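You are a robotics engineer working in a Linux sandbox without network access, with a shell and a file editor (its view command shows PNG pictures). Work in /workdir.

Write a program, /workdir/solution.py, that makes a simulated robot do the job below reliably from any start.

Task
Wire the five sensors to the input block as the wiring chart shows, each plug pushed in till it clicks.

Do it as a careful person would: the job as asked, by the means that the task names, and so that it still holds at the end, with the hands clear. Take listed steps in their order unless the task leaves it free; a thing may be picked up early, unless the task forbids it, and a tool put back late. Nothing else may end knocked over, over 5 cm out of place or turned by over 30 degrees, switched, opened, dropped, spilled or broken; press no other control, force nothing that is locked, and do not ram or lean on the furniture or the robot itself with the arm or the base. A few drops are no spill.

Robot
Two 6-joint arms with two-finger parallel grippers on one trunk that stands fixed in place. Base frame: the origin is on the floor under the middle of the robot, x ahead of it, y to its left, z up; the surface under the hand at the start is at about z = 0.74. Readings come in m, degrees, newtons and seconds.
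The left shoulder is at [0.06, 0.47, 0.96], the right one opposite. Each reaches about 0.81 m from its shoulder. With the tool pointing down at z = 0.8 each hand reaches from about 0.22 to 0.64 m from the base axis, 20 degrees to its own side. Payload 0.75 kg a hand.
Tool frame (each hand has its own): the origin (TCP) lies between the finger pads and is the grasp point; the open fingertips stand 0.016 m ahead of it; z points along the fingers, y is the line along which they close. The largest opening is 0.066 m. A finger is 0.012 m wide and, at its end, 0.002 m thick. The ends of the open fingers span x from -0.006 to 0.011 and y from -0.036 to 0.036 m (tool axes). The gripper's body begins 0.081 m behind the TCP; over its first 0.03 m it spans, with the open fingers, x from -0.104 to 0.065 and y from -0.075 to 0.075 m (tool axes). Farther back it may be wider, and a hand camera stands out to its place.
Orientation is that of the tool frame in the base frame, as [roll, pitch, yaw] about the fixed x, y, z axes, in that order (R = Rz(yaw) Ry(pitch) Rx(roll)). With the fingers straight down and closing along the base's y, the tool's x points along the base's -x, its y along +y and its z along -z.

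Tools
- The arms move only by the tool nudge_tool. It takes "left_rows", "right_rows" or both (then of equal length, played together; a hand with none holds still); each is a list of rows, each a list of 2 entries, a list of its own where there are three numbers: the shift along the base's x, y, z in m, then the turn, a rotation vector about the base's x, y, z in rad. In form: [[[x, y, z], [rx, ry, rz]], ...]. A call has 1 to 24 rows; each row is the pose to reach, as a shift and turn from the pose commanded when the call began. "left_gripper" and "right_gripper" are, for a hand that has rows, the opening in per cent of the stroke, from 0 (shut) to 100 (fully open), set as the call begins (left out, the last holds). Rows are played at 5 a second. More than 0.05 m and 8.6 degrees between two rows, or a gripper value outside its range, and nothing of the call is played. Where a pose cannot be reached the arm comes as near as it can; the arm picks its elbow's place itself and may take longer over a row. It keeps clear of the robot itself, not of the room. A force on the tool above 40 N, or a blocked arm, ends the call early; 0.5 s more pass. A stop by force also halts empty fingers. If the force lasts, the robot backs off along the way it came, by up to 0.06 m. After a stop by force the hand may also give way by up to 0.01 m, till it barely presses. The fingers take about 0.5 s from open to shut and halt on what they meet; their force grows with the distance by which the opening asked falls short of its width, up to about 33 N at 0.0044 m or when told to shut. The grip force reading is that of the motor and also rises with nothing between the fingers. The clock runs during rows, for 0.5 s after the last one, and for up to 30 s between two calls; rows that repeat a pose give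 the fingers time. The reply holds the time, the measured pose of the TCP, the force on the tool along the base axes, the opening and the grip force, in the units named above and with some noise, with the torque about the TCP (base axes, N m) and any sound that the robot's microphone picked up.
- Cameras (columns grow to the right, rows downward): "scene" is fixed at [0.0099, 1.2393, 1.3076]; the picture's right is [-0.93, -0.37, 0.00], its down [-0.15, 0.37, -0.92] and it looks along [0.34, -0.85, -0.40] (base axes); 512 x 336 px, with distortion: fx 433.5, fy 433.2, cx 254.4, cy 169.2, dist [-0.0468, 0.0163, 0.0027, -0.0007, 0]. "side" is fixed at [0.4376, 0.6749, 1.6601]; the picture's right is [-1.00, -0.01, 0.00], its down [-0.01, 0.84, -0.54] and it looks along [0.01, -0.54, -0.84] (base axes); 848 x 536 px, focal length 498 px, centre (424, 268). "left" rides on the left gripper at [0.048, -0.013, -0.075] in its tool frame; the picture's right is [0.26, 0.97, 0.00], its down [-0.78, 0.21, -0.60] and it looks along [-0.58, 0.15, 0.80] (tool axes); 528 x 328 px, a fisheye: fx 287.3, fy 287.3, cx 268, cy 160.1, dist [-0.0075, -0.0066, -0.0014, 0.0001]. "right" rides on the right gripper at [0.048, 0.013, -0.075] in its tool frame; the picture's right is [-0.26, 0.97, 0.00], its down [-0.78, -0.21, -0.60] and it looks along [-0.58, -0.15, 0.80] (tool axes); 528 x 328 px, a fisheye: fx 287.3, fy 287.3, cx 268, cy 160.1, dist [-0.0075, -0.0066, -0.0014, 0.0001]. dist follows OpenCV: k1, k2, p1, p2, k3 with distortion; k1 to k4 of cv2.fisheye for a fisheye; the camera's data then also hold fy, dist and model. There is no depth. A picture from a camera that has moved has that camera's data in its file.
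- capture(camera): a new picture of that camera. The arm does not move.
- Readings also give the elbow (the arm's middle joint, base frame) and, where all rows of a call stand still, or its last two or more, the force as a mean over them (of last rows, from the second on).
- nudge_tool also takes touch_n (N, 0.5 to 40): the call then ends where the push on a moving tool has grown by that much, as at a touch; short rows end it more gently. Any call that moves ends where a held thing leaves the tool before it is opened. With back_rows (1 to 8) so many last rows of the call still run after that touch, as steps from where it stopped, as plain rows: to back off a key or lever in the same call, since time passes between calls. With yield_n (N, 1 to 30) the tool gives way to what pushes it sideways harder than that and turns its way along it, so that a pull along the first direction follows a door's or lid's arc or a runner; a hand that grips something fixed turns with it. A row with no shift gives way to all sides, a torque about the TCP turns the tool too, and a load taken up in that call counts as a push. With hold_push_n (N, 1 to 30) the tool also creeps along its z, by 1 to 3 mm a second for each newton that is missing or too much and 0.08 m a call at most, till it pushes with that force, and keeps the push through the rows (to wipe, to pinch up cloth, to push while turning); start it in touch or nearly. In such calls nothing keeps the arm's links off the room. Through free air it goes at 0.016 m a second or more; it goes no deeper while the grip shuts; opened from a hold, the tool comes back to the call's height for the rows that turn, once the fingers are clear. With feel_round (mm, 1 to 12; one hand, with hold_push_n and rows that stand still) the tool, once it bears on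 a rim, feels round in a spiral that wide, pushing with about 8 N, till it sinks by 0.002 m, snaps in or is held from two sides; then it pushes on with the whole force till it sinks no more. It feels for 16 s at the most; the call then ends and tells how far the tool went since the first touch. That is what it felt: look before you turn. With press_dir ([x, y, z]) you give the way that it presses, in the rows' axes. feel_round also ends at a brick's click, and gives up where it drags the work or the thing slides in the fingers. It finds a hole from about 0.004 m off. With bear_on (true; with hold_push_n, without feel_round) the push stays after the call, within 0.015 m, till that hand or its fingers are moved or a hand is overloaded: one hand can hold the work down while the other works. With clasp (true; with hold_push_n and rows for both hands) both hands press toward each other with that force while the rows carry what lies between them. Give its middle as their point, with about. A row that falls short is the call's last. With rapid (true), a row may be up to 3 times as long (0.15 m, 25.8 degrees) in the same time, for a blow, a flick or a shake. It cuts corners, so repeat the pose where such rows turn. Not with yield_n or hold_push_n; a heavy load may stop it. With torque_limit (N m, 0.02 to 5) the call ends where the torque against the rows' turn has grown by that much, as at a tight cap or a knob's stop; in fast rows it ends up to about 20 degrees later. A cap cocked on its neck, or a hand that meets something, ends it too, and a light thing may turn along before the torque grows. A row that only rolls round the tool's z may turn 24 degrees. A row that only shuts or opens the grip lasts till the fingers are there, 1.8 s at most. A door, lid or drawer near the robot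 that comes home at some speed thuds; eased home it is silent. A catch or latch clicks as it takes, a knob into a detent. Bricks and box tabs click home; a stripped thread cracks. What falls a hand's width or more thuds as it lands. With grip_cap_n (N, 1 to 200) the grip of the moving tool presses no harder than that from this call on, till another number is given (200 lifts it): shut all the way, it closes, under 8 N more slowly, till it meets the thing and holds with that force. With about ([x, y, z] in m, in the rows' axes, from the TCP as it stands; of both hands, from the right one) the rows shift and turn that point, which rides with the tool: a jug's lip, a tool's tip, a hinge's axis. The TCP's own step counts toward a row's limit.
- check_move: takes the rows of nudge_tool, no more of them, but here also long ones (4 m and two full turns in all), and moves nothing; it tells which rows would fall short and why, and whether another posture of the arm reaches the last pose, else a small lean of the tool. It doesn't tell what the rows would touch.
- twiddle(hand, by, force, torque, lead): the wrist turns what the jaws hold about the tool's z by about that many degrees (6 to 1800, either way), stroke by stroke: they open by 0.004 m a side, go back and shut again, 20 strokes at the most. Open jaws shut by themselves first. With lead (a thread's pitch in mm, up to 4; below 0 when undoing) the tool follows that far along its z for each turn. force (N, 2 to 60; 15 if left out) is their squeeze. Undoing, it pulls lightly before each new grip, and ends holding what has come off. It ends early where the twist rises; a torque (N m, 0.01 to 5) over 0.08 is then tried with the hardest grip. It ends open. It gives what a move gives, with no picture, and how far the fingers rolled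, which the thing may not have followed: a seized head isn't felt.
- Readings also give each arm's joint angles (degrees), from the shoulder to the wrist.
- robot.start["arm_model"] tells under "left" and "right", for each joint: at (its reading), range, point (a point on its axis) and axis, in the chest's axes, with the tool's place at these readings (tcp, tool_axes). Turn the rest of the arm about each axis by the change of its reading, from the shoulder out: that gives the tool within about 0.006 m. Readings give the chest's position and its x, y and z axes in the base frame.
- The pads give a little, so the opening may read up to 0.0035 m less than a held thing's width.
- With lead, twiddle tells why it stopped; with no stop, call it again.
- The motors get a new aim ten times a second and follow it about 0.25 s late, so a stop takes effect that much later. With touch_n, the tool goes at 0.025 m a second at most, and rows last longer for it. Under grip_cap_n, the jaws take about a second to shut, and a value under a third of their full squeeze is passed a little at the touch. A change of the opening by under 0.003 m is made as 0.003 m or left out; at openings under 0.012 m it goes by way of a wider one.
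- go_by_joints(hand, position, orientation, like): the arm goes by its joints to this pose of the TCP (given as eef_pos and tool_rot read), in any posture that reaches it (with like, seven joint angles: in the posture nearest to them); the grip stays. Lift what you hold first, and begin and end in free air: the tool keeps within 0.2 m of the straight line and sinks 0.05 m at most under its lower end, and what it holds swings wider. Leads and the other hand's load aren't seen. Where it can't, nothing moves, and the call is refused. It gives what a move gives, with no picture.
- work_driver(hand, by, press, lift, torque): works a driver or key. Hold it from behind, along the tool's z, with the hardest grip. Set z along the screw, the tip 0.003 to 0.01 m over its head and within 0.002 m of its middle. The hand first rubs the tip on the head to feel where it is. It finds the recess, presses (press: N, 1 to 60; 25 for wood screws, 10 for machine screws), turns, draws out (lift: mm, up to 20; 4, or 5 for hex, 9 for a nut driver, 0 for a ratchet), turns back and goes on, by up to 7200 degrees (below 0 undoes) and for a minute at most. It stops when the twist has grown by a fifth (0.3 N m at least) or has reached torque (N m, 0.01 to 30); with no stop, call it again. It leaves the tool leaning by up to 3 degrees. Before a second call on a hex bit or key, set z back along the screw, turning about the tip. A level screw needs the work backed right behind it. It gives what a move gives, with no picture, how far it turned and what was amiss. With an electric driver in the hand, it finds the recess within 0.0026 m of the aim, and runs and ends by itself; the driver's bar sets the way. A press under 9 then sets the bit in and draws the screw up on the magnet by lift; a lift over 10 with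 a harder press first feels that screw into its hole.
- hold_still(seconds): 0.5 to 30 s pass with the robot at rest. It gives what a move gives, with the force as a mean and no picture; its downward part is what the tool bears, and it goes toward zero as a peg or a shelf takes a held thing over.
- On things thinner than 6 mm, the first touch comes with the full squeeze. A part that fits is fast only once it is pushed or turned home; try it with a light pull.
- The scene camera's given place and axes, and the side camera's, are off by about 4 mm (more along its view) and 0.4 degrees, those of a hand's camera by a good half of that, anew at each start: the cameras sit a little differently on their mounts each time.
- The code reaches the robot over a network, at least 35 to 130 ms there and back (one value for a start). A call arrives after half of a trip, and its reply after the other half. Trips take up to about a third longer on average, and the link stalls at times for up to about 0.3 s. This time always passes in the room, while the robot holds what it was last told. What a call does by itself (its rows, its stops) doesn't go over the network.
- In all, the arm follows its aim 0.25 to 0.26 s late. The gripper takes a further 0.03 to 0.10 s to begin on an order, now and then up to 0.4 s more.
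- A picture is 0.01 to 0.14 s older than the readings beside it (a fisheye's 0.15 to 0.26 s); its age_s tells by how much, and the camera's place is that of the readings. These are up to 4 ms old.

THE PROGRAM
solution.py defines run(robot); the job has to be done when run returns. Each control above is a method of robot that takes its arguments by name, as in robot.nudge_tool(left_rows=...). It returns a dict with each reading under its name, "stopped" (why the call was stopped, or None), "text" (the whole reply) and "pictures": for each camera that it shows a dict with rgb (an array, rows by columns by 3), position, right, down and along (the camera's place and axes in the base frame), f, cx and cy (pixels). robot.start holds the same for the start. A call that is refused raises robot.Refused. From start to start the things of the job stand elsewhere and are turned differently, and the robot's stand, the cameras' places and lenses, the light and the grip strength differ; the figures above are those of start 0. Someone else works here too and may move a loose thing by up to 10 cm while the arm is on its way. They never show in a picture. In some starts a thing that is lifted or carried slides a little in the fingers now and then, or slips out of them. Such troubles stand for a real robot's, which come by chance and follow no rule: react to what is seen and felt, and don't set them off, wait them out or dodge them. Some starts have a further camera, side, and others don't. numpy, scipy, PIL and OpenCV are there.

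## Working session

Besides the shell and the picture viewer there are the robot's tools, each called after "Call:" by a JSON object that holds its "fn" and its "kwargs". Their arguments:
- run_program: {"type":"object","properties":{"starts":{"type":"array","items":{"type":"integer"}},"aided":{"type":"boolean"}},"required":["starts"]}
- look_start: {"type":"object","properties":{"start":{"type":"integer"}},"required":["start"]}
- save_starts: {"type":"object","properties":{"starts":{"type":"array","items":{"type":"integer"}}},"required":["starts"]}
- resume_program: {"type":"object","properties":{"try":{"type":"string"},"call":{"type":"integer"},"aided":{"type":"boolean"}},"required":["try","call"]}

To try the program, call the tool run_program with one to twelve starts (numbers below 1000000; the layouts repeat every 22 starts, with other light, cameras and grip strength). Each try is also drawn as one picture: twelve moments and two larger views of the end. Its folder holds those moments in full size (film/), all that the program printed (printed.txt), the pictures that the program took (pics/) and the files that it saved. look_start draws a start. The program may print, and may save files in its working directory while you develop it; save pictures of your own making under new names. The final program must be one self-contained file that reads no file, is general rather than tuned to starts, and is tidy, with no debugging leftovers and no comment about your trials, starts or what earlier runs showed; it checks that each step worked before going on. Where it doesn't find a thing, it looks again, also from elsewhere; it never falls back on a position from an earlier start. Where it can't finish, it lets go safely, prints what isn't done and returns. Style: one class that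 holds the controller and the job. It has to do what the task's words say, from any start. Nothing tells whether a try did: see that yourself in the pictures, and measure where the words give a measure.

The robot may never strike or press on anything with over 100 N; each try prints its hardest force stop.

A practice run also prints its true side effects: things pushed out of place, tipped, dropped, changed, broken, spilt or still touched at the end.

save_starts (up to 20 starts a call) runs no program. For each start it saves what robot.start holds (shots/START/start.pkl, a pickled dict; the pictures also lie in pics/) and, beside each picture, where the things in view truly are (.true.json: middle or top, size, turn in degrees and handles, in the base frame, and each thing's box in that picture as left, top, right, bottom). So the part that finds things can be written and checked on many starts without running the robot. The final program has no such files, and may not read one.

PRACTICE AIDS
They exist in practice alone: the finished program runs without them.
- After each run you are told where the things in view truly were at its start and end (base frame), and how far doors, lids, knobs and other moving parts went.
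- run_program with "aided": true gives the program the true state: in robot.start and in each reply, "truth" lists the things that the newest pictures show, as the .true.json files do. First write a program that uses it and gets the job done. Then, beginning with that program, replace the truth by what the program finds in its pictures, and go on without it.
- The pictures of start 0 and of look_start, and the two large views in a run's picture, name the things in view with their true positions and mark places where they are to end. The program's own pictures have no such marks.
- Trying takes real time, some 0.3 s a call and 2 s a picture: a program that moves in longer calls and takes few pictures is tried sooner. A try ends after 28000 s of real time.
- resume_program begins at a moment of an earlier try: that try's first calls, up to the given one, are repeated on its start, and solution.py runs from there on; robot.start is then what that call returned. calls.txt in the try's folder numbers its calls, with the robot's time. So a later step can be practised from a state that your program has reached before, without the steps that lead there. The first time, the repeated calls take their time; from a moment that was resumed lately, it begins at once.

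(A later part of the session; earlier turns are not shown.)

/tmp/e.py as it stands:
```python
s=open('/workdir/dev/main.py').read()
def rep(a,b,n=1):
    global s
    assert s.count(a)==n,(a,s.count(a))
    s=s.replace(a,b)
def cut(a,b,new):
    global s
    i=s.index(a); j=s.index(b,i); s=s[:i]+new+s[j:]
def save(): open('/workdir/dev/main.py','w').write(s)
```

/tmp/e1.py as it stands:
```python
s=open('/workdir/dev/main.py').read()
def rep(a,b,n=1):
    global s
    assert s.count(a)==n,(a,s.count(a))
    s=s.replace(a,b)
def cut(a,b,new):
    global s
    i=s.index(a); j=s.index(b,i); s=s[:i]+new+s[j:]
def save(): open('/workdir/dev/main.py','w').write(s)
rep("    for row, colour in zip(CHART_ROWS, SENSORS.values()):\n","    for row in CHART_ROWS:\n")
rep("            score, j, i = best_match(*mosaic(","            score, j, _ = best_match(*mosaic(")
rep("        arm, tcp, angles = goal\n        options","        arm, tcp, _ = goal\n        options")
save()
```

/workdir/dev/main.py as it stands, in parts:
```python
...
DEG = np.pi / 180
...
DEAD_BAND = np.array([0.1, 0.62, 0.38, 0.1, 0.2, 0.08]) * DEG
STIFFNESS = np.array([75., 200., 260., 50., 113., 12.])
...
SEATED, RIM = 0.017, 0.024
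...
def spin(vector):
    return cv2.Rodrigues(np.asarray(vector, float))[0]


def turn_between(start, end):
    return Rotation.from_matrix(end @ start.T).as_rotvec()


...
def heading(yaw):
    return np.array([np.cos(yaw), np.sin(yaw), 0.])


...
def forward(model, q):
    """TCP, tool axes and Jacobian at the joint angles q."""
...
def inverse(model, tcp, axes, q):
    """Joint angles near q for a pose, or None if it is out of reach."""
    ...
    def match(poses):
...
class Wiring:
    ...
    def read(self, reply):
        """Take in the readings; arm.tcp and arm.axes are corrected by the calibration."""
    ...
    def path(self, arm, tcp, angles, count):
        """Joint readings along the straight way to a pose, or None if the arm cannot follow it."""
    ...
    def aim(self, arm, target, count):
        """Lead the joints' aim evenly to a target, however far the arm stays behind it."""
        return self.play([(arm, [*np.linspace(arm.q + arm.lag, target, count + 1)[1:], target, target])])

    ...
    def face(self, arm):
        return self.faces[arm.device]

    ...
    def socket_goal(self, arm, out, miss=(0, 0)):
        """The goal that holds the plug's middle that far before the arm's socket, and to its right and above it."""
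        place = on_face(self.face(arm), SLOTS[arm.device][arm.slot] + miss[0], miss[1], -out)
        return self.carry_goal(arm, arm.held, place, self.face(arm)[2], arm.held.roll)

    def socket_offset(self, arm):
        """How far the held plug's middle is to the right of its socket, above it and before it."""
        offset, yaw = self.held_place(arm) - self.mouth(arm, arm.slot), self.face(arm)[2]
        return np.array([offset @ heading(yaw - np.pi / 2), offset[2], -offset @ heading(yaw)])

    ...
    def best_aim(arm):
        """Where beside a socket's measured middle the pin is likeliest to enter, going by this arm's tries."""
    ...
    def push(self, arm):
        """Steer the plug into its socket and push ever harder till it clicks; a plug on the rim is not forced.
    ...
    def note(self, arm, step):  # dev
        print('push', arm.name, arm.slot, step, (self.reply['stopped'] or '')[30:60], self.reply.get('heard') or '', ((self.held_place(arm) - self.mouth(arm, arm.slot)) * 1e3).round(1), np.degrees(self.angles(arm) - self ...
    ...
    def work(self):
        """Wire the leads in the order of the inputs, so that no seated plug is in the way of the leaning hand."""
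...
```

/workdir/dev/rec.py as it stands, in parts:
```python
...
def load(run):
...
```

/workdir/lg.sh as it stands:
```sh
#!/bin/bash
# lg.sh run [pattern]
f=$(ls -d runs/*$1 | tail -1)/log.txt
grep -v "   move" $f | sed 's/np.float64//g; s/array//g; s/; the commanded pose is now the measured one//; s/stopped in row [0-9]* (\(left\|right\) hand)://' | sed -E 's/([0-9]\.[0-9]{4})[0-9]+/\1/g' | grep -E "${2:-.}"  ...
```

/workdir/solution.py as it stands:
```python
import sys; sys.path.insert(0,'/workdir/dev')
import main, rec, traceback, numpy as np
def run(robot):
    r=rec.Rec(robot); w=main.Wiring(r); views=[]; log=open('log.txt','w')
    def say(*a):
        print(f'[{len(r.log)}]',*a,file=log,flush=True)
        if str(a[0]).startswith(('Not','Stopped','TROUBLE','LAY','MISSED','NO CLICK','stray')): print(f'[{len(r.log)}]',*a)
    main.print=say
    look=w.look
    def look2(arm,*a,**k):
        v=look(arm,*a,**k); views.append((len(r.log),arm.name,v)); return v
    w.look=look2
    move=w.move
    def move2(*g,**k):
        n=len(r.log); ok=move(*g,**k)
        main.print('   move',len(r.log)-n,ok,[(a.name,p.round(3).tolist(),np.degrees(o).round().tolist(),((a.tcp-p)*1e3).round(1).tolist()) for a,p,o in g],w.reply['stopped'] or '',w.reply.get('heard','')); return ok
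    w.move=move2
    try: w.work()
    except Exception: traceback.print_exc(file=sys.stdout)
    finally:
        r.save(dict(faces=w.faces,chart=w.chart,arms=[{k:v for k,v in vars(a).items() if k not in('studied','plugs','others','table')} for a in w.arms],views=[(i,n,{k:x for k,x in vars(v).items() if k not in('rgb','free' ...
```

```bash
cd /workdir && sed -n '/^\[101\]/,/^\[120\]/p' runs/023_start205/log.txt | sed 's/np.float64//g; s/array//g' | cut -c1-250; ./lg.sh 023_start218 "push right|try right|LAY" 160 | tail -24; ./lg.sh 023_start133 "push right|try right|LAY" 160 | sed -n 20,46p
```

```text
[101] push right 0 22  the arm was blocked; the comm  [-17.1  -0.2   0.1] [ 0.5  0.6 -0.7] [ -9. -11.  -2.]
[102] try right [0. 0.] [-0.3  0.4 27.8] stuck 0.0171 22
[102] NO CLICK right stuck
[103]    move 1 False [('right', [0.47, -0.0, 0.8], [0.0, 10.0, 15.0], [29.7, -3.0, 3.9])] stopped in row 5 (right hand): the force on the tool passed its limit at 40 N (the readings are from after the stop); the commanded pose is now the measured on
[104]    move 1 True [('right', [0.483, -0.0, 0.8], [0.0, 10.0, 15.0], [15.1, -3.7, 5.8])]  
[104] LAY DOWN right [ 0.382 -0.187  0.765]
[105]    move 1 False [('right', [0.469, 0.006, 0.825], [0.0, 12.0, 16.0], [22.1, -9.2, -16.4])] stopped in row 3 (right hand): the force on the tool passed its limit at 40 N (the readings are from after the stop); the commanded pose is now the measu
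[106]    move 1 False [('right', [0.382, -0.184, 0.825], [-90.0, 10.0, 0.0], [107.6, 178.9, -14.8])] stopped in row 2 (right hand): the force on the tool changed by as much as was asked; the commanded pose now lies on the row's line, as far along as 
[107]    move 1 True [('right', [0.49, -0.005, 0.761], [-2.0, 13.0, 16.0], [-0.1, 3.8, 4.7])]  
[109]    move 1 True [('right', [0.481, -0.012, 0.794], [-2.0, 13.0, 16.0], [-3.2, -4.2, -10.8])]  
[110]    move 1 True [('right', [0.478, -0.016, 0.82], [-2.0, 12.0, 15.0], [3.0, 1.8, 1.1])]  
[111]    move 1 True [('right', [0.4, -0.174, 1.017], [-90.0, -22.0, 0.0], [4.1, 4.0, 10.1])]  
[113]    move 1 True [('right', [0.5, -0.204, 1.017], [-90.0, -22.0, 0.0], [0.4, -1.6, -0.9])]  
[115]    move 1 True [('right', [0.46, -0.034, 1.017], [-90.0, -22.0, 0.0], [-1.5, 3.5, -1.7])]  
[116] survey right [(0.468, -0.236, -85, (0.91)), (0.351, -0.164, -91, (0.9)), (0.487, -0.316, -96, (0.9)), (0.307, -0.296, -93, (0.89)), (0.492, -0.001, 23, (0.87))]
[116] stray right [ 0.493 -0.002  0.747] [ 0.492 -0.001  0.747]
[116]    move 0 False [('right', [0.429, -0.008, 0.863], [23.0, 8.0, 0.0], [29.7, -22.5, 152.2])]  
[117]    move 1 True [('right', [0.352, -0.176, 0.98], [0.0, 0.0, 0.0], [0.7, -2.2, 3.7])]  
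[118]    move 1 True [('right', [0.429, -0.008, 0.863], [23.0, 8.0, 0.0], [-1.6, -3.4, -3.5])]  
[119]   close right 0.87 [(([ 4.949e-01, -3.000e-04]), 22, (0.82))]
[119] pick right (([ 4.949e-01, -3.000e-04,  7.470e-01]), 22, (0.82)) ((0.5), (0.0), (([22., 17.,  0.]), (0.021), (0.0)))
[120]    move 1 True [('right', [0.466, -0.011, 0.828], [22.0, 17.0, 0.0], [-0.5, -0.2, 0.0])]  
[391] push right 3 14   [-14.   -0.2   0.2] [0.3 0.5 0. ] [-22.  -7.  -1.]
[392] push right 3 18  snap [-11.4   0.5   0.2] [ 0.2  0.4 -0.1] [-33. -10.  -1.]
[393] push right 3 14   [-11.4   0.2   0.3] [ 0.1  0.4 -0.1] [-24.  -8.   0.]
[394] try right [-0.2  0.2] [ 0.1  0.9 27.7] click 0.0114 18
[466] push right 5 0.033   [-34.   -0.7   0.1] [-0.1  0.1  0.1] [-8. -6. -0.]
[467] push right 5 0.0305   [-32.3   0.2   1.2] [-0.1  0.2  0.1] [-9. -4.  1.]
[468] push right 5 0.028   [-28.6  -0.3  -0.3] [-0.1 -0.1 -0.1] [-10.  -6.   1.]
[469] push right 5 0   [-24.1   0.2  -0.3] [ 0.  -0.3 -0.3] [-11.  -6.   1.]
[470] push right 5 5   [-24.    0.3  -0.4] [ 0.1 -0.4 -0.4] [-11.  -3.   4.]
[471] push right 5 10   [-20.6  -0.7   0.9] [ 0.4 -0.  -0.4] [-14.  -3.  -0.]
[472] push right 5 14   [-18.3  -0.4   0.8] [ 0.3  0.1 -0.4] [-25.  -6.  -1.]
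[473] push right 5 18  the force on the tool passed   [-18.5  -0.9   1. ] [-0.2 -0.1 -0.6] [-5. -3.  4.]
[474] try right [-0.2  0.2] [-0.2 -0.3 28.6] stuck 0.0185 18
[476] LAY DOWN right [ 0.385 -0.23   0.765]
[515] push right 5 0.033   [-32.3  -0.1   0.3] [ 0.  -0.  -0.2] [-9. -6.  1.]
[516] push right 5 0.0305   [-30.5  -0.4   0.8] [ 0.  -0.  -0.2] [-10.  -6.   1.]
[517] push right 5 0.028   [-27.4  -0.2  -0.2] [ 0.  -0.1 -0.2] [-9. -5.  2.]
[518] push right 5 0   [-23.   -0.6  -0.5] [-0.1 -0.3 -0.3] [-12.  -6.   2.]
[519] push right 5 5   [-21.2  -0.5  -0.5] [ 0.2 -0.2 -0.2] [-15.  -4.  -0.]
[520] push right 5 10   [-19.6  -0.4  -0.6] [ 0.3  0.  -0.2] [-16.  -5.  -2.]
[521] push right 5 14   [-16.9  -0.5  -0.5] [ 0.5  0.1 -0.2] [-19.  -4.  -3.]
[522] push right 5 18  snap [-14.2   0.1   0.4] [ 0.4  0.2 -0.2] [-30.  -6.  -0.]
[523] push right 5 14   [-14.1   0.1   0.5] [ 0.1 -0.1 -0.4] [-31.  -9.   4.]
[524] try right [-0.2  0.2] [-0.2 -0.2 27.4] click 0.0141 18
[234] push right 1 0.033   [-32.4   0.6   0.6] [-0.1  0.3  0.1] [-7. -9.  1.]
[235] push right 1 0.0305   [-30.9   0.5   0.7] [ 0.2 -0.3 -0.2] [-2. -3.  1.]
[236] push right 1 0.028   [-29.1  -1.7   0.7] [ 0.2 -0.4 -0.2] [-5. -7.  1.]
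[237] push right 1 0   [-21.3  -0.2   1. ] [-0.   0.   0.1] [-7. -9.  2.]
[238] push right 1 5   [-21.1  -0.4   0.9] [-0.2 -0.1 -0.1] [-11.  -6.   2.]
[239] push right 1 10   [-20.9  -0.7   0.7] [-0.4  0.  -0.1] [-19. -12.   2.]
[240] push right 1 14   [-21.   -1.1   0.8] [-0.3  0.  -0.2] [-25. -12.   1.]
[241] push right 1 18   [-20.9  -1.2   0.3] [-0.5 -0.1 -0.3] [-26.  -8.   3.]
[242] push right 1 22  the arm was blocked; the comm  [-20.8  -0.4  -0.7] [-0.4 -0.1 -0.7] [ 5.  7. -1.]
[243] try right [0.2 0.8] [ 1.6  0.7 29.1] stuck 0.0208 22
[245] LAY DOWN right [ 0.268 -0.087  0.765]
[272] push right 1 0.033   [-33.9  -0.6  -0.8] [ 0.1 -0.1 -0. ] [-5. -6.  0.]
[273] push right 1 0.0305   [-30.6   0.9   0.4] [-0.1  0.1  0.1] [-7. -9.  2.]
[274] push right 1 0.028   [-28.1   0.3   0.5] [-0.3  0.2  0.1] [-7. -9.  1.]
[275] push right 1 0   [-22.8   0.4   0.5] [ 0.  -0.2 -0.2] [ -9. -11.   3.]
[276] push right 1 5   [-20.5  -0.1   0.3] [ 0.1 -0.1 -0.2] [-14. -12.   2.]
[277] push right 1 10   [-19.   -0.6   0.3] [ 0.4  0.  -0.2] [-13.  -4.   2.]
[278] push right 1 14  snap [-15.   -1.   -0.1] [ 0.5  0.2 -0.2] [-18.  -7.   0.]
[279] push right 1 14   [-14.8  -1.   -0.1] [ 0.5 -0.  -0.7] [-25. -14.   3.]
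[280] try right [0. 0.] [-0.4  0.5 28.1] click 0.0148 14
[335] push right 2 0.033   [-32.7   0.5   0.3] [-0.1 -0.  -0.1] [-6. -8.  1.]
[336] push right 2 0.0305   [-30.7   0.1  -0.2] [-0.1 -0.2 -0.2] [-6. -7.  1.]
[337] push right 2 0.028   [-29.2   0.3   0.1] [-0.1  0.1 -0.1] [-5. -7.  1.]
[338] push right 2 0   [-23.8  -0.1   0. ] [ 0.1  0.1 -0.1] [-8. -8.  1.]
[339] push right 2 5   [-21.6  -0.3  -0.1] [ 0.4  0.1 -0.2] [-12.  -9.   1.]
[340] push right 2 10   [-19.9  -0.9  -0.1] [ 0.3  0.1 -0.1] [-18.  -9.   0.]
[341] push right 2 14  snap [-15.6  -1.1  -0.2] [ 0.4  0.3 -0. ] [-18.  -7.   0.]
```

```bash
cd /workdir && cat > dev/t30.py <<'EOF'
import sys,pickle,glob,re; sys.path.insert(0,'dev')
import numpy as np, main
from main import *
from types import SimpleNamespace as R
np.set_printoptions(precision=1,suppress=True,linewidth=200)
out=[]
for run in sorted(sum([glob.glob(f'runs/{b}*') for b in sys.argv[1:]],[])):
    d=pickle.load(open(run+'/rec.pkl','rb')); w=Wiring(R(start=d['start']))
    pose=lambda r,n:(np.array(r[n+'_eef_pos']),Rotation.from_euler('xyz',r[n+'_tool_rot'],degrees=True).as_matrix())
    cmd={a.name:pose(d['start'],a.name) for a in w.arms}
    pushes={int(m.group(1)):m.group(2) for m in re.finditer(r'^\[(\d+)\] push (\w+ \d \S+)',open(run+'/log.txt').read(),re.M)}
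    for i,(n,k,r) in enumerate(d['log']):
        if n!='nudge_tool' or isinstance(r,str): continue
        w.read(r)
        for a in w.arms:
            rows=k.get(a.name+'_rows')
            if not rows: continue
            p,A=cmd[a.name]; last=rows[-1]; c=(p+last[0],spin(last[1])@A); m=pose(r,a.name)
            st=r['stopped'] or ''
            if i+1 in pushes:
                q=inverse(a.model,*c,a.q)
                out.append((np.linalg.norm(c[0]-m[0]),np.degrees(np.linalg.norm(turn_between(m[1],c[1]))),None if q is None else np.degrees(q-a.q),run[5:],i+1,pushes[i+1],st[15:55],r.get('heard'),np.array(r[a.name+'_ft_force'])))
            cmd[a.name]=m if st else c
pickle.dump(out,open('/tmp/p.pkl','wb'))
show=lambda o:print(round(o[0]*1e3,1),round(o[1],1),*o[2:])
print('STOPPED'); [show(o) for o in out if o[6]]
ok=[o for o in out if not o[6] and o[2] is not None]
print('by distance'); [show(o) for o in sorted(ok,key=lambda o:-o[0])[:8]]
print('by joint'); [show(o) for o in sorted(ok,key=lambda o:-abs(o[2]).max())[:8]]
print('by angle'); [show(o) for o in sorted(ok,key=lambda o:-o[1])[:5]]
print('by force'); [show(o) for o in sorted(ok,key=lambda o:-np.linalg.norm(o[8]))[:5]]
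EOF
python3 dev/t30.py 019 021 023
```

```text
STOPPED
93.5 8.6 [-7.4  0.8 -5.  -3.   1.   0.4] 019_start55 98 right 0 26 5 (right hand): the arm was blocked; the snap [-8.9 -7.2 -0.8]
98.2 8.9 [-7.7  1.5 -6.  -3.2  0.5  0.1] 019_start64 277 right 2 26 5 (right hand): the arm was blocked; the snap [-15.1 -11.7  -1.3]
85.5 9.7 [-7.  -1.1  5.4 -3.6 -8.8  3.8] 021_start111 120 right 0 22 4 (right hand): the arm was blocked; the snap [11.5 16.   1.5]
90.5 7.9 [-7.5  0.7 -4.1 -2.4  0.9 -0.1] 021_start112 187 right 1 22 5 (right hand): the arm was blocked; the snap [-5.2 -6.   0. ]
98.9 8.5 [-8.   1.1 -4.4 -2.5  1.3  0.5] 021_start117 108 right 0 22 5 (right hand): the arm was blocked; the snap [-6.3 -6.6 -0.4]
89.8 7.1 [-7.7  0.2 -2.7 -3.2 -0.7 -0.9] 023_start133 229 right 1 22 5 (right hand): the arm was blocked; the None [ 4.3  6.5 -0.7]
87.6 7.0 [-7.6 -0.3 -1.1 -3.5 -1.8 -0.5] 023_start133 242 right 1 22 5 (right hand): the arm was blocked; the None [ 5.3  7.2 -0.9]
100.0 8.6 [-8.1  0.9 -4.1 -2.4  0.2  0.1] 023_start205 101 right 0 22 4 (right hand): the arm was blocked; the None [ -9.3 -10.9  -2.1]
101.3 8.9 [-8.1 -0.4 -0.7 -3.5 -1.3  0.7] 023_start205 142 right 0 22 4 (right hand): the arm was blocked; the None [ -8.9 -11.9   0.8]
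101.5 8.5 [-8.2 -0.2 -1.3 -3.  -0.8  0.3] 023_start205 180 right 0 22 4 (right hand): the arm was blocked; the None [ -9.5 -12.6  -2.2]
102.0 8.7 [-8.4 -0.4 -0.8 -2.7 -1.2  0.4] 023_start205 218 right 0 22 4 (right hand): the arm was blocked; the None [ -9.8 -11.8  -2. ]
100.8 8.5 [-8.3 -0.2 -1.  -2.6 -0.9  0.2] 023_start205 256 right 0 22 4 (right hand): the arm was blocked; the None [ -9.5 -10.5  -1.5]
103.1 8.4 [-8.5 -0.7 -0.1 -3.  -1.7  0. ] 023_start205 294 right 0 22 4 (right hand): the arm was blocked; the None [-8.9 -9.   0.7]
101.7 8.4 [-8.3 -0.3 -0.9 -3.2 -1.2  0.1] 023_start205 307 right 0 22 4 (right hand): the arm was blocked; the None [-8.1 -8.8  0.1]
101.3 8.8 [-8.3 -0.4 -1.1 -3.  -0.8  0.7] 023_start205 320 right 0 22 4 (right hand): the arm was blocked; the None [-7.3 -8.3 -0.4]
103.2 8.6 [-8.4 -0.6 -0.4 -3.2 -1.5  0.3] 023_start205 333 right 0 22 4 (right hand): the arm was blocked; the None [-7.6 -8.6  1.1]
101.7 8.4 [-8.3 -0.2 -1.2 -2.8 -0.6  0.1] 023_start205 372 right 0 22 4 (right hand): the arm was blocked; the None [ -9.8 -11.7  -2.4]
101.2 8.6 [-8.3 -0.3 -0.8 -2.9 -1.3  0.4] 023_start205 421 right 0 22 4 (right hand): the arm was blocked; the None [ -9.8 -12.6  -1.9]
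100.1 8.3 [-8.2 -0.2 -0.9 -2.7 -1.1  0.2] 023_start205 459 right 0 22 4 (right hand): the arm was blocked; the None [-8.1 -9.6 -1.2]
47.4 4.8 [-3.6  0.6 -3.3 -2.  -0.9 -0.2] 023_start218 473 right 5 18 5 (right hand): the force on the tool pa None [-4.6 -2.8  3.8]
by distance
91.6 8.0 [-7.3  1.4 -5.  -3.1  0.8 -0. ] 023_start211 264 right 2 22  snap [-21.2   0.7   2. ]
91.5 8.4 [-7.6 -0.5 -0.4 -2.9 -1.1  0.7] 021_start117 181 right 1 22  snap [-20.1   0.4  -1.2]
91.4 8.1 [-7.1  0.8 -4.4 -2.5  0.8  0.4] 023_start218 203 right 1 22  snap [-22.2  -0.7  -0.5]
90.5 7.8 [-7.1  0.7 -4.1 -2.5  0.6 -0. ] 019_start52 113 right 0 22  snap [-29.9  -8.3   1.6]
90.4 7.9 [-7.   0.8 -4.5 -2.4  1.   0.5] 021_start110 179 right 1 22  snap [-16.7   3.8   0.8]
90.3 7.8 [-6.9  1.7 -5.4 -2.2  1.3  0.8] 023_start211 106 right 0 18  snap [-27.  -12.   -0.9]
88.1 8.2 [-7.1 -0.3 -2.5 -3.  -0.   0.6] 023_start214 103 right 0 22  snap [-31.4 -11.6  -3. ]
85.7 7.0 [-6.9 -0.8  0.2 -2.7 -1.3  0.1] 023_start205 332 right 0 18  None [-21.6  -3.6  -0.6]
by joint
68.8 8.2 [-5.6 -0.6  4.8 -3.  -8.7  3.3] 021_start111 119 right 0 18  None [-13.4   7.    5.4]
52.5 7.0 [-4.1 -0.1  4.3 -2.6 -8.1  3.4] 021_start111 118 right 0 14  None [-26.4 -17.2   2.6]
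28.6 3.3 [ 1.   0.4  4.5 -0.3 -7.7  3.1] 021_start111 115 right 0 0  None [-11.5 -14.9   2.4]
37.6 5.7 [-2.6  0.3  3.9 -1.9 -7.6  3.5] 021_start111 117 right 0 10  None [-20.  -15.4   2.1]
91.5 8.4 [-7.6 -0.5 -0.4 -2.9 -1.1  0.7] 021_start117 181 right 1 22  snap [-20.1   0.4  -1.2]
24.9 4.2 [-0.7  0.4  4.1 -1.1 -7.5  3.2] 021_start111 116 right 0 5  None [-5.2 -0.1  2.7]
91.6 8.0 [-7.3  1.4 -5.  -3.1  0.8 -0. ] 023_start211 264 right 2 22  snap [-21.2   0.7   2. ]
88.1 8.2 [-7.1 -0.3 -2.5 -3.  -0.   0.6] 023_start214 103 right 0 22  snap [-31.4 -11.6  -3. ]
by angle
91.5 8.4 [-7.6 -0.5 -0.4 -2.9 -1.1  0.7] 021_start117 181 right 1 22  snap [-20.1   0.4  -1.2]
68.8 8.2 [-5.6 -0.6  4.8 -3.  -8.7  3.3] 021_start111 119 right 0 18  None [-13.4   7.    5.4]
88.1 8.2 [-7.1 -0.3 -2.5 -3.  -0.   0.6] 023_start214 103 right 0 22  snap [-31.4 -11.6  -3. ]
91.4 8.1 [-7.1  0.8 -4.4 -2.5  0.8  0.4] 023_start218 203 right 1 22  snap [-22.2  -0.7  -0.5]
91.6 8.0 [-7.3  1.4 -5.  -3.1  0.8 -0. ] 023_start211 264 right 2 22  snap [-21.2   0.7   2. ]
by force
84.4 7.5 [-6.7  0.2 -3.2 -2.6 -0.4  0. ] 021_start110 260 right 2 22  snap [-37.1 -11.5   0.3]
75.4 6.2 [-5.7  2.1 -6.  -1.7  1.2  0. ] 021_start123 107 right 0 14  None [-31.5 -20.3   3.4]
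41.3 5.6 [-2.  -0.  -3.8 -1.6 -1.5  0.5] 021_start113 347 right 5 26  snap [-36.3  -3.3   2.1]
67.7 6.1 [-5.3  0.7 -3.6 -2.3 -0.1 -0.2] 023_start212 164 right 1 18  snap [-33.6 -13.5   1. ]
39.8 6.0 [-1.1 -0.2 -3.6 -2.  -2.   1.3] 019_start60 155 left 0 26  snap [-35.6   2.1   0.1]
```

```bash
cd /workdir && cat > dev/t31.py <<'EOF'
import sys,glob,re,numpy as np
for run in sorted(sum([glob.glob(f'runs/{b}*') for b in sys.argv[1:]],[])):
    cur=[]; line={'left':[],'right':[]}
    for l in open(run+'/log.txt'):
        m=re.match(r'\[(\d+)\] push (\w+) (\d) (\S+) (.*?)\[(.*?)\] \[(.*?)\] \[(.*?)\]',l)
        if m: cur.append((float(m[4]),'snap' in m[5],np.array(m[6].split(),float),np.array(m[8].split(),float),m[3]))
        elif '] try' in l:
            arm=l.split()[2]; free=min((c[3] for c in cur[:3]),key=lambda f:f[0])
            pre=[]
            for c in cur[3:]:
                if c[1]: break
                pre.append(c)
            top=min(pre,key=lambda c:c[3][0]); net=top[3]-free
            line[arm].append(f"{cur[0][4]}{'' if 'click' in l else '!'}:{l.split()[-1]}({-net[0]:.0f},{-net[1]:.0f})"); cur=[]
    print(run[5:].replace('_start','-'),'L',*line['left'],'| R',*line['right'][:8])
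EOF
python3 dev/t31.py 019 021 023
```

```text
019-52 L 2:22(15,-1) 0:26(19,-1) 4:22(13,-2) 1:18(10,-0) 3:22(9,1) | R 0:26(17,2) 1:22(16,2) 2:26(20,3) 3:26(22,4) 5:26(15,-1)
019-54 L 2:22(10,1) 0:18(10,-0) 4:18(12,-2) 1:18(6,1) 3:22(14,-1) | R 0:26(17,1) 1:22(12,-0) 2:26(19,3) 3:26(18,1) 5:18(12,-0)
019-55 L 2:22(9,-1) 0:26(17,1) 4:22(9,1) 1:26(18,-0) 3:22(16,-1) | R 0:30(18,1) 1:26(15,-1) 2:22(6,-0) 3:26(15,-2) 5:18(10,1)
019-56 L 2:26(22,-1) 0:18(9,-0) 4:22(19,-2) 1:26(21,-0) 3!:18(16,-1) 3!:18(20,-4) 3!:18(21,-3) 3!:18(19,-3) 3!:18(14,-0) 3:30(25,-2) | R 0:22(12,-0) 1:18(9,-1) 2:22(7,-2) 3:22(13,3) 5:26(15,-1)
019-59 L 2:26(19,-2) 0:26(15,-1) 4!:18(15,-0) 4!:18(10,-4) 4:26(20,-3) 1:26(14,-0) 3:22(10,1) | R 0:26(16,-1) 1:22(15,2) 2:18(11,1) 3:26(18,-0) 5:26(18,1)
019-60 L 2:26(20,-0) 0:30(21,-0) 4:26(19,-2) 1:26(20,-0) 3:22(12,-1) | R 0:18(5,-5) 1:26(18,3) 2:26(14,-1) 3:26(16,1) 5:26(17,-0)
019-61 L 2:26(20,-1) 0:18(9,1) 4:22(15,-3) 1:26(22,-2) 3:26(17,-1) | R 0:26(21,3) 1:26(16,-2) 2:18(10,1) 3:22(10,-1) 5:26(21,3)
019-63 L 2:22(13,1) 0:22(10,-1) 4:26(21,-3) 1:22(16,-1) 3:26(18,-2) | R 0:22(13,-0) 1:18(12,1) 2:18(10,1) 3:26(21,3) 5:26(22,1)
019-64 L 2:22(11,1) 0:26(18,-0) 4!:18(13,-2) 4:30(23,-3) 1:18(11,-0) 3:22(11,-0) | R 0:22(8,-3) 1!:18(7,-6) 1!:18(12,2) 1:22(16,2) 2:30(16,-4) 3:26(16,2) 5:22(18,2)
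021-110 L 2:22(18,-1) 0:18(18,-0) 4:14(8,1) 1:18(12,-0) 3:18(14,-1) | R 0:18(10,1) 1:22(16,2) 2:22(19,1) 3:14(11,1) 5:14(10,-1)
021-111 L 2:18(13,-0) 0:14(8,1) 4:14(3,3) 1:18(10,-0) 3:18(11,-1) | R 0:22(17,4) 1:14(9,-0) 2:22(19,4) 3:18(15,3) 5:22(21,2)
021-112 L 2:18(14,-1) 0:14(7,1) 4:18(10,1) 1:18(14,-1) 3:18(15,-2) | R 0:18(11,2) 1:22(17,-0) 2:22(12,-5) 3:18(11,1) 5:18(13,-2)
021-113 L 2:14(9,-0) 0:22(19,-0) 4:14(7,2) 1:14(5,-0) 3:14(12,-2) | R 0:18(10,-0) 1:18(11,-0) 2:18(13,1) 3:22(19,2) 5:26(21,-1)
021-114 L 2:18(14,1) 0:26(18,-0) 4:14(12,-3) 1:18(13,1) 3:22(20,-2) | R 0:14(7,-4) 1:22(15,-3) 2:14(10,2) 3:22(16,-0) 5:18(9,-1)
021-115 L 2:22(15,2) 0:18(14,-0) 4:18(14,1) 1:18(15,-0) 3:22(18,-0) | R 0:18(15,2) 1:18(15,1) 2:22(15,1) 3:18(12,-0) 5:22(15,-1)
021-116 L 2:18(16,-1) 0:22(21,-1) 4:22(18,-0) 1:22(21,-1) 3:18(14,-1) | R 0:18(9,-4) 1:14(10,3) 2:14(10,1) 3:18(16,4) 5:18(16,2)
021-117 L 2:22(22,-0) 0:14(6,2) 4:18(10,-0) 1:18(18,-1) 3:22(21,-3) | R 0:22(14,-4) 1:22(15,1) 2:18(15,1) 3:18(14,1) 5:18(11,-0)
021-119 L 2:22(17,2) 0:22(17,1) 4:14(5,6) 1:22(17,-2) 3:22(16,-2) | R 0:22(18,2) 1:22(20,2) 2:22(19,2) 3:22(17,1) 5:18(16,-0)
021-123 L 2:18(19,-1) 0:18(17,-1) 4:14(8,1) 1:22(19,0) 3:14(9,-0) | R 0:14(8,2) 1:18(13,4) 2:14(8,3) 3:14(2,2) 5:18(14,-1)
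023-133 L 2:14(13,-0) 0:14(8,1) 4:18(13,-0) 1:22(19,2) 3:14(6,1) | R 0:14(7,2) 1!:22(11,-6) 1!:22(19,-1) 1:14(7,3) 2:14(12,1) 3:18(16,3) 5:26(20,-0)
023-205 L 2:14(9,-0) | R 0!:22(16,-2) 0!:22(13,-6) 0!:22(6,-11) 0!:22(6,-15) 0!:22(10,-6) 0!:22(13,-5) 0!:22(18,-0) 0!:22(3,-1)
023-209 L 2:18(18,-1) 0:14(10,-0) 4:18(11,1) 1:18(12,2) 3:10(8,-2) | R 0:18(14,2) 1:18(12,-0) 2:22(17,-1) 3:18(10,-0) 5:22(14,-2)
023-210 L 2:18(13,1) 0:18(14,-0) 4:22(18,-1) 1:18(13,1) 3:22(18,-1) | R 0:18(14,-1) 1:18(11,1) 2:14(3,-7) 3:14(3,-1) 5:22(19,3)
023-211 L 2:22(19,-0) 0:14(8,-1) 4:22(20,-2) 1:18(13,-2) 3:14(12,1) | R 0:18(17,4) 1:18(15,-0) 2:22(17,4) 3:22(17,1) 5:22(15,-1)
023-212 L 2:18(18,-1) 0:22(22,-0) 4:14(10,-1) 1:18(14,-0) 3:18(13,2) | R 0:14(11,2) 1:18(13,2) 2:14(11,1) 3:22(18,-0) 5:18(17,3)
023-213 L 2:18(16,-4) 0:22(16,2) 4:14(10,-0) 1:18(14,1) 3:14(9,1) | R 0:22(17,1) 1:22(17,-1) 2:18(10,1) 3:22(17,3) 5:18(15,-0)
023-214 L 2:22(14,-0) 0:14(9,2) 4:22(20,-1) 1:14(13,-1) 3:22(21,-3) | R 0:22(9,1) 1:22(19,2) 2:22(17,-0) 3:18(7,-1) 5:18(11,-2)
023-215 L 2:22(18,-1) 0:14(10,-1) 4:22(16,-0) 1:18(12,-0) 3:14(10,-2) | R 0:18(15,1) 1:18(12,-1) 2:14(8,-0) 3:22(15,-0) 5:18(12,-0)
023-216 L 2:22(18,-1) 0:18(16,-0) 4:14(3,-1) 1:18(13,3) 3:18(11,-1) | R 0:22(16,2) 1:14(9,-1) 2:22(21,2) 3:22(15,-0) 5:14(7,-0)
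023-217 L 2:14(8,1) 0:14(14,-0) 4:14(12,-2) 1:14(11,-0) 3:18(11,-0) | R 0:22(14,1) 1:22(21,1) 2:18(12,-0) 3:18(14,1) 5:18(12,-0)
023-218 L 2:22(22,-2) 0:18(14,1) 4:14(14,-2) 1:22(17,-2) 3:18(11,-1) | R 0:18(9,-0) 1:22(14,-3) 2:18(11,-3) 3:18(10,-1) 5!:18(15,-0) 5:18(9,-2)
```

```bash
cd /workdir && python3 - <<'EOF'
import pickle
d=pickle.load(open('runs/023_start205/rec.pkl','rb'))
n,k,r=d['log'][99]
print([x for x in r]); print(r['text'][:900])
for i in range(92,101): r=d['log'][i][2]; print(i+1,r['right_ft_force'],r['right_moment'],[v for x,v in r.items() if 'mean' in x])
EOF
grep -h "\] tug" runs/0{19,21,23}_*/log.txt | sed 's/np.float64//g' | python3 -c "
import sys,re,numpy as np
one=[];multi=[]
for l in sys.stdin:
    v=eval(l.split('tug')[1]); t=[x for x in v if x[0]>0.012 and abs(x[1]-0.667)<0.025]
    if t: (one if len(v)==1 else multi).append(v)
a=np.array([v[0] for v in one]); print(len(one),len(multi)); print(np.percentile(a,[0,2,10,50,90,98,100],axis=0).round(4))
print(sorted(map(tuple,a.tolist()),key=lambda x:x[1])[:8])
for v in multi: print(v)
"
```

```text
['stopped', 'text', 'time', 'left_eef_pos', 'left_tool_rot', 'left_ft_force', 'left_mean force', 'left_moment', 'left_finger_gap', 'left_grip_force', 'left_joint angles', 'left_elbow', 'right_eef_pos', 'right_tool_rot', 'right_ft_force', 'right_mean force', 'right_moment', 'right_finger_gap', 'right_grip_force', 'right_joint angles', 'right_elbow', "right joints allow a turn about the tool's z of", 'chest position', 'chest axes', 'pictures']
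time: 134.3
left_eef_pos: [0.4912, 0.3459, 0.8366]
left_tool_rot: [-178.8, 8.6, -177.0]
left_ft_force: [2.4, -0.5, -2.9]
left_mean force: [2.23, -0.44, -3.01]
left_moment: [0.02, -0.11, -0.04]
left_finger_gap: 0.0239
left_grip_force: 0.1
left_joint angles: [16.9, 23.9, 0.0, 102.0, -2.5, 45.6, 21.4]
left_elbow: [0.2289, 0.4189, 1.21]
right_eef_pos: [0.495, -0.0058, 0.7967]
right_tool_rot: [167.8, 8.7, -179.6]
right_ft_force: [-25.8, -8.1, -0.8]
right_mean force: [-23.86, -7.24, -0.56]
right_moment: [0.04, 0.2, 0.07]
right_finger_gap: 0.0125
right_grip_force: 33.1
right_joint angles: [46.1, 61.2, 0.0, 40.8, 2.7, 63.2, 43.8]
right_elbow: [0.2619, -0.2599, 1.0522]
right joints allow a turn about the tool's z of: [130.0, -220.0]
chest position: [-0.0003, 0.0001, 0.96]
chest axes: [[1.0, 0.0, 0.0003], [0.0, 1.0, 0.0], [-0.0003, 0.0, 1.0]]
93 [-9.9, -9.6, 1.3] [0.13, -0.19, -0.02] [[4.2, -1.02, -4.07], [-9.74, -10.02, 0.85]]
94 [-9.0, -9.7, 0.6] [0.03, -0.2, 0.04] [[4.07, -0.75, -3.87], [-9.53, -10.24, 1.05]]
95 [-10.0, -10.3, 1.6] [0.09, -0.21, -0.05] [[3.78, -0.93, -3.69], [-9.93, -10.44, 1.23]]
96 [-11.8, -12.4, 2.3] [0.22, -0.14, -0.04] [[3.75, -0.64, -3.36], [-11.61, -12.05, 2.3]]
97 [-13.0, -9.1, 0.5] [0.11, 0.04, -0.05] [[1.94, -0.82, -3.48], [-12.69, -8.38, 1.26]]
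98 [-15.7, -4.8, -0.2] [-0.04, 0.33, 0.04] [[2.45, -0.7, -3.26], [-15.79, -5.18, -0.33]]
99 [-22.6, -9.9, -0.1] [0.06, 0.35, 0.09] [[2.53, -0.32, -2.71], [-21.3, -7.64, -0.15]]
100 [-25.8, -8.1, -0.8] [0.04, 0.2, 0.07] [[2.23, -0.44, -3.01], [-23.86, -7.24, -0.56]]
101 [-9.3, -10.9, -2.1] [0.13, -0.11, 0.02] []
126 9
[[0.0134 0.649 ]
 [0.017  0.654 ]
 [0.0212 0.658 ]
 [0.0257 0.668 ]
 [0.0296 0.6795]
 [0.033  0.687 ]
 [0.0355 0.689 ]]
[(0.0233, 0.649), (0.0265, 0.653), (0.0225, 0.654), (0.02, 0.654), (0.0269, 0.655), (0.027, 0.655), (0.027, 0.656), (0.0281, 0.656)]
[(0.0218, 0.668), (0.0129, 0.599)]
[(0.025, 0.672), (0.0059, 0.597)]
[(0.0295, 0.793), (0.0265, 0.664)]
[(0.0194, 0.668), (0.0096, 0.5)]
[(0.0161, 0.668), (0.011, 0.609)]
[(0.0283, 0.793), (0.0259, 0.663)]
[(0.0397, 0.643), (0.0164, 0.667), (0.0057, 0.643), (-0.0176, 0.667)]
[(0.032, 0.665), (0.0089, 0.806)]
[(0.0135, 0.672), (-0.0352, 0.672)]
```

```bash
cd /workdir && cp dev/main.py dev/main_v7.py && cat /tmp/e.py - > /tmp/e1.py <<'EOF'
rep('''            arm.gap = reply[arm.name + '_finger_gap']
''','''            arm.gap, arm.force = reply[arm.name + '_finger_gap'], np.array(reply[arm.name + '_ft_force'])
''')
rep("free = max(self.reply[arm.name + '_ft_force'][2], 2)","free = max(arm.force[2], 2)")
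cut("                height, force = arm.tcp[2] - plan.tcp[2], self.reply","            return height <",'''                height = arm.tcp[2] - plan.tcp[2]
                if _: print('  deeper', _, rise, ((arm.tcp - plan.tcp - shift) * 1e3).round(1), round(arm.force[2] - free), arm.gap)  # dev
                if height < rise + slack or arm.force[2] > free + 6:
                    break
''')
rep('''SEATED, RIM = 0.017, 0.024
''','''SEATED, RIM = 0.017, 0.024
# The farthest that the aim may lie from the tool before the arm counts as blocked.
MOST_SAG = 0.078
''')
cut('''    def push(self, arm):''','''    def note(self''','''    def push(self, arm):
        """Steer the plug into its socket and push ever harder till it clicks; a plug on the rim is not forced.

        Gives 'click', 'rim', or 'stuck' where the hand went on past the rim without a click.
        """
        yaw, miss, clicks = self.face(arm)[2], self.best_aim(arm), self.clicks

        def joints(out):
            way = self.path(*self.socket_goal(arm, out, miss), 2)
            return way[-1] if way else arm.q

        jacobian = forward(arm.model, joints(0.02) + arm.offset)[2]
        give, drags = jacobian[:3].T / STIFFNESS[:, None], []
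        lead = np.clip(np.linalg.solve(jacobian, np.r_[heading(yaw), 0, 0, 0]) / 0.5, -1, 1) * DEAD_BAND
        for out in (0.033, 0.0305, 0.028):
            self.aim(arm, joints(out) + lead, 2)
            lead += 0.55 * np.clip(joints(out) - arm.q, -0.5 * DEG, 0.5 * DEG)
            drags.append(arm.force)
            self.note(arm, out)  # dev
        entry, drag = self.socket_offset(arm), min(drags, key=lambda force: force @ heading(yaw))

        def press(force):
            """Push along the socket, and as little aside as keeps the arm's sag in bounds. Gives the force missing."""
            thrusts = [force * heading(yaw) + aside * heading(yaw + np.pi / 2) for aside in sorted(range(-20, 21), key=abs)]
            thrust = min(thrusts, key=lambda thrust: max(np.linalg.norm(jacobian[:3] @ give @ thrust), MOST_SAG))
            out = np.clip(self.socket_offset(arm)[2] - 0.0015, 0.012, 0.022)
            self.aim(arm, joints(out) + lead + give @ thrust, 3)
            self.note(arm, force, thrust.round(), (drag - arm.force).round())  # dev
            return thrust - (drag - arm.force)

        for forces in ((0, 5, 10, 14, 17, 20, 23, 26, 29, 32), (10, 20, 34), (10, 20, 38)):
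            for force in forces:
                missing = press(force)
                on_rim = self.socket_offset(arm)[2] > RIM
                if self.clicks > clicks or self.reply['stopped'] or (force >= 14 and on_rim):
                    break
                if force >= 10 and not on_rim:
                    lead += 0.6 * give @ np.clip(missing, -8, 8)
            if self.clicks > clicks or on_rim:
                break
        if self.clicks > clicks:
            press(14)
        self.aim(arm, arm.q, 2)
        result = 'click' if self.clicks > clicks else 'stuck' if self.socket_offset(arm)[2] < RIM - 0.003 else 'rim'
        if result != 'stuck':
            arm.tries.append((entry[:2], result == 'click', arm.held))
        print('try', arm.name, (miss * 1e3).round(1), (entry * 1e3).round(1), result, round(self.socket_offset(arm)[2], 4), force)  # dev
        return result

''')
rep("def note(self, arm, step):  # dev","def note(self, arm, step, *more):  # dev")
rep("np.round(self.reply[arm.name + '_ft_force']))  # dev\n  # dev","np.round(arm.force), *more)  # dev\n  # dev")
save()
EOF
python3 /tmp/e1.py
cat > dev/resume.py <<'EOF'
import sys; sys.path.insert(0,'/workdir/dev')
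import main, rec, traceback, numpy as np, pickle, cv2, importlib, json
def run(robot):
    cfg=json.load(open('/workdir/dev/resume.json'))
    old=importlib.import_module(cfg['old']); old.print=lambda *a:None
    d=pickle.load(open('/workdir/runs/'+cfg['run']+'/rec.pkl','rb')); N=cfg['call']
    class Done(BaseException): pass
    class H:
        start=d['start']; Refused=robot.Refused; i=0
        def __getattr__(s,name):
            def call(**kw):
                s.i+=1
                if s.i>N: return getattr(robot,name)(**kw)
                n,k,r=d['log'][s.i-1]; assert n==name,(s.i,n,name)
                r=dict(r); r['pictures']={c:dict(p,rgb=cv2.imdecode(p['rgb'],1)) for c,p in r['pictures'].items()}
                return r
            return call
    h=H(); w=old.Wiring(h); meth=cfg['method']; orig=getattr(w,meth)
    main.print=lambda *a:print(f'[{h.i}]',*a)
    def hook(*a,**k):
        if h.i<N: return orig(*a,**k)
        assert h.i==N,h.i
        delattr(w,meth); w.__class__=main.Wiring; w.read(w.reply)
        exec(open('/workdir/dev/exp.py').read(),dict(vars(main),w=w,a=a,robot=robot,print=main.print))
        raise Done()
    setattr(w,meth,hook)
    try: w.work()
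    except Done: pass
EOF
cp dev/resume.py solution.py
grep -n "push right 0 0.033" runs/023_start205/log.txt | cut -c1-40
echo '{"old":"main_v7","run":"023_start205","call":92,"method":"push"}' > dev/resume.json
echo 'w.push(*a); w.let_go(*a)' > dev/exp.py
```

```text
90:[93] push right 0 0.033   [-33.7   0.
133:[134] push right 0 0.033   [-33.1   
173:[172] push right 0 0.033   [-34.2   
213:[210] push right 0 0.033   [-34.3   
253:[248] push right 0 0.033   [-32.6   
293:[286] push right 0 0.033   [-34.9   
307:[299] push right 0 0.033   [-32.6   
321:[312] push right 0 0.033   [-33.6  -
335:[325] push right 0 0.033   [-33.7   
376:[364] push right 0 0.033   [-32.9  -
416:[402] push right 0 0.033   [-33.5  -
428:[413] push right 0 0.033   [-34.    
468:[451] push right 0 0.033   [-33.2   
```

Call:
{"fn": "resume_program", "kwargs": {"try": "023_start205", "call": 92}}

```text
start 205: the program ran to its end; ended at 151 s after 13 calls; force stops 0; side effects: none; picture: runs/024_start205/film.png
truly, at the start (base frame, m): sensor lead middle [0.305, 0.037, 0.743]; sensor plug middle [0.313, 0.371, 0.747], turned -1.0 degrees; sensor plug middle [0.298, -0.298, 0.747], turned 180.0 degrees; sensor lead middle [0.345, 0.169, 0.743]; sensor plug middle [0.351, 0.503, 0.747], turned 180.0 degrees; sensor plug middle [0.342, -0.166, 0.747], turned 179.0 degrees; sensor lead middle [0.487, 0.015, 0.743]; sensor plug middle [0.476, 0.346, 0.747], turned 2.0 degrees; sensor plug middle [0.478, -0.318, 0.747], turned -180.0 degrees; sensor lead middle [0.467, 0.163, 0.743]; sensor plug middle [0.465, 0.498, 0.747], turned -1.0 degrees; sensor plug middle [0.472, -0.171, 0.747], turned -178.0 degrees; sensor lead middle [0.45, 0.096, 0.743]; sensor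 plug middle [0.441, 0.431, 0.747], turned -177.0 degrees; sensor plug middle [0.46, -0.239, 0.747], turned -178.0 degrees; wiring chart middle [0.748, 0.04, 0.873], turned -82.0 degrees
truly, at the end (base frame, m): sensor lead middle [0.305, 0.037, 0.743]; sensor plug middle [0.313, 0.371, 0.747], turned -1.0 degrees; sensor plug middle [0.298, -0.298, 0.747], turned 180.0 degrees; sensor lead middle [0.345, 0.169, 0.743]; sensor plug middle [0.351, 0.503, 0.747], turned 180.0 degrees; sensor plug middle [0.342, -0.166, 0.747], turned 179.0 degrees; sensor lead middle [0.494, 0.016, 0.743]; sensor plug middle [0.476, 0.348, 0.747], turned -176.0 degrees; sensor plug middle [0.479, -0.317, 0.747], turned -7.0 degrees; sensor lead middle [0.437, 0.158, 0.758]; sensor plug middle [0.5, 0.345, 0.789], turned 86.0 degrees; sensor plug middle [0.5, 0.0, 0.79], turned -87.0 degrees; sensor lead middle [0.448, 0.096, 0.743]; sensor plug middle [0.441, 0.431, 0.747], turned 2.0 degrees; sensor plug middle [0.459, -0.238, 0.747], turned -175.0 degrees; wiring chart middle [0.748, 0.04, 0.873], turned -82.0 degrees
[93] push right 0 0.033   [-33.9   0.6   1.4] [ 0.  -0.   0.1] [ -9. -10.   1.]
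[94] push right 0 0.0305   [-30.7  -0.1  -0.4] [ 0.1 -0.   0.1] [-10. -10.   1.]
[95] push right 0 0.028   [-27.7   0.5   0.6] [ 0.1 -0.   0.1] [ -9. -10.   1.]
[96] push right 0 0   [-23.5   0.4   0.2] [-0.2 -0.2 -0. ] [-10. -13.   3.] [0. 0. 0.] [ 0.  3. -2.]
[97] push right 0 5   [-22.2   0.5   0.2] [ 0.1 -0.1 -0.3] [-10.  -6.   2.] [5. 0. 0.] [-0. -4. -1.]
[98] push right 0 10   [-20.6   0.9   0. ] [ 0.3  0.3 -0.2] [-10.   0.   1.] [10.  0.  0.] [ -1. -10.   0.]
[99] push right 0 14   [-18.8   1.5  -0.1] [ 0.   0.3 -0. ] [-29. -15.  -2.] [14.  0.  0.] [19.  6.  3.]
[100] push right 0 17   [-18.4   1.5  -0.2] [ 0.1  0.4 -0.1] [-24.  -6.   3.] [17.  0.  0.] [14. -4. -2.]
[101] push right 0 20  snap [-14.2   1.7   0.2] [ 0.   0.7 -0. ] [-30. -14.  -3.] [20.  4.  0.] [20.  5.  4.]
[102] push right 0 14   [-13.9   1.6   0.2] [ 0.2  0.3 -0.4] [-32. -18.   1.] [14.  0.  0.] [22.  9. -0.]
[103] try right [0. 0.] [-0.5  0.6 27.7] click 0.0142 20
```

```bash
cd /workdir && sed -i 's/lead += 0.6 \* give @/lead += 0.4 * give @/; s/^            press(14)$/            press(12)/' dev/main.py && sed -i "s/N=cfg\['call'\]/N=1+int(np.argmin([abs(r['time']-robot.start['time']) if not isinstance(r,str) else 1e9 for _,_,r in d['log']]))/" dev/resume.py && cp dev/resume.py solution.py
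```

```text
(no output)
```

Call:
{"fn": "resume_program", "kwargs": {"try": "023_start205", "call": 209}}

```text
start 205: the program crashed; ended at 318 s after 0 calls; force stops 2, the hardest at 40 N; side effects: sw lead3 b is still touched; picture: runs/025_start205/film.png
truly, at the start (base frame, m): sensor lead middle [0.305, 0.037, 0.743]; sensor plug middle [0.313, 0.371, 0.747], turned -1.0 degrees; sensor plug middle [0.298, -0.298, 0.747], turned 180.0 degrees; sensor lead middle [0.345, 0.169, 0.743]; sensor plug middle [0.351, 0.503, 0.747], turned 180.0 degrees; sensor plug middle [0.342, -0.166, 0.747], turned 179.0 degrees; sensor lead middle [0.487, 0.015, 0.743]; sensor plug middle [0.476, 0.346, 0.747], turned 2.0 degrees; sensor plug middle [0.478, -0.318, 0.747], turned -180.0 degrees; sensor lead middle [0.467, 0.163, 0.743]; sensor plug middle [0.465, 0.498, 0.747], turned -1.0 degrees; sensor plug middle [0.472, -0.171, 0.747], turned -178.0 degrees; sensor lead middle [0.45, 0.096, 0.743]; sensor plug middle [0.441, 0.431, 0.747], turned -177.0 degrees; sensor plug middle [0.46, -0.239, 0.747], turned -178.0 degrees; wiring chart middle [0.748, 0.04, 0.873], turned -82.0 degrees
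truly, at the end (base frame, m): sensor lead middle [0.305, 0.037, 0.743]; sensor plug middle [0.313, 0.371, 0.747], turned -1.0 degrees; sensor plug middle [0.298, -0.298, 0.747], turned 179.0 degrees; sensor lead middle [0.337, 0.169, 0.743]; sensor plug middle [0.351, 0.503, 0.747], turned 179.0 degrees; sensor plug middle [0.342, -0.166, 0.747], turned -1.0 degrees; sensor lead middle [0.494, 0.016, 0.743]; sensor plug middle [0.476, 0.348, 0.747], turned 5.0 degrees; sensor plug middle [0.478, -0.317, 0.747], turned -7.0 degrees; sensor lead middle [0.364, 0.15, 0.759]; sensor plug middle [0.5, 0.345, 0.789], turned 86.0 degrees; sensor plug middle [0.478, 0.0, 0.792], turned -104.0 degrees; sensor lead middle [0.445, 0.096, 0.743]; sensor plug middle [0.441, 0.431, 0.747], turned 1.0 degrees; sensor plug middle [0.459, -0.238, 0.747], turned -175.0 degrees; wiring chart middle [0.748, 0.04, 0.873], turned -82.0 degrees
Traceback (most recent call last):
  File "solution.py", line 6, in run
    d=pickle.load(open('/workdir/runs/'+cfg['run']+'/rec.pkl','rb')); N=1+int(np.argmin([abs(r['time']-robot.start['time']) if not isinstance(r,str) else 1e9 for _,_,r in d['log']]))
                                                                                             ~^^^^^^^^
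KeyError: 'time'
```

Call:
{"fn": "resume_program", "kwargs": {"try": "023_start205", "call": 171}}

```text
start 205: the program crashed; ended at 253 s after 0 calls; force stops 2, the hardest at 40 N; side effects: sw lead3 b is still touched; picture: runs/026_start205/film.png
truly, at the start (base frame, m): sensor lead middle [0.305, 0.037, 0.743]; sensor plug middle [0.313, 0.371, 0.747], turned -1.0 degrees; sensor plug middle [0.298, -0.298, 0.747], turned 180.0 degrees; sensor lead middle [0.345, 0.169, 0.743]; sensor plug middle [0.351, 0.503, 0.747], turned 180.0 degrees; sensor plug middle [0.342, -0.166, 0.747], turned 179.0 degrees; sensor lead middle [0.487, 0.015, 0.743]; sensor plug middle [0.476, 0.346, 0.747], turned 2.0 degrees; sensor plug middle [0.478, -0.318, 0.747], turned -180.0 degrees; sensor lead middle [0.467, 0.163, 0.743]; sensor plug middle [0.465, 0.498, 0.747], turned -1.0 degrees; sensor plug middle [0.472, -0.171, 0.747], turned -178.0 degrees; sensor lead middle [0.45, 0.096, 0.743]; sensor plug middle [0.441, 0.431, 0.747], turned -177.0 degrees; sensor plug middle [0.46, -0.239, 0.747], turned -178.0 degrees; wiring chart middle [0.748, 0.04, 0.873], turned -82.0 degrees
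truly, at the end (base frame, m): sensor lead middle [0.305, 0.037, 0.743]; sensor plug middle [0.313, 0.371, 0.747], turned -1.0 degrees; sensor plug middle [0.298, -0.298, 0.747], turned 179.0 degrees; sensor lead middle [0.341, 0.169, 0.743]; sensor plug middle [0.351, 0.503, 0.747], turned 179.0 degrees; sensor plug middle [0.342, -0.166, 0.747], turned 179.0 degrees; sensor lead middle [0.494, 0.016, 0.743]; sensor plug middle [0.476, 0.348, 0.747], turned 5.0 degrees; sensor plug middle [0.478, -0.317, 0.747], turned -7.0 degrees; sensor lead middle [0.367, 0.154, 0.759]; sensor plug middle [0.5, 0.345, 0.789], turned 86.0 degrees; sensor plug middle [0.477, 0.0, 0.792], turned -101.0 degrees; sensor lead middle [0.445, 0.096, 0.743]; sensor plug middle [0.441, 0.431, 0.747], turned 1.0 degrees; sensor plug middle [0.459, -0.238, 0.747], turned -175.0 degrees; wiring chart middle [0.748, 0.04, 0.873], turned -82.0 degrees
Traceback (most recent call last):
  File "solution.py", line 6, in run
    d=pickle.load(open('/workdir/runs/'+cfg['run']+'/rec.pkl','rb')); N=1+int(np.argmin([abs(r['time']-robot.start['time']) if not isinstance(r,str) else 1e9 for _,_,r in d['log']]))
                                                                                             ~^^^^^^^^
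KeyError: 'time'
```

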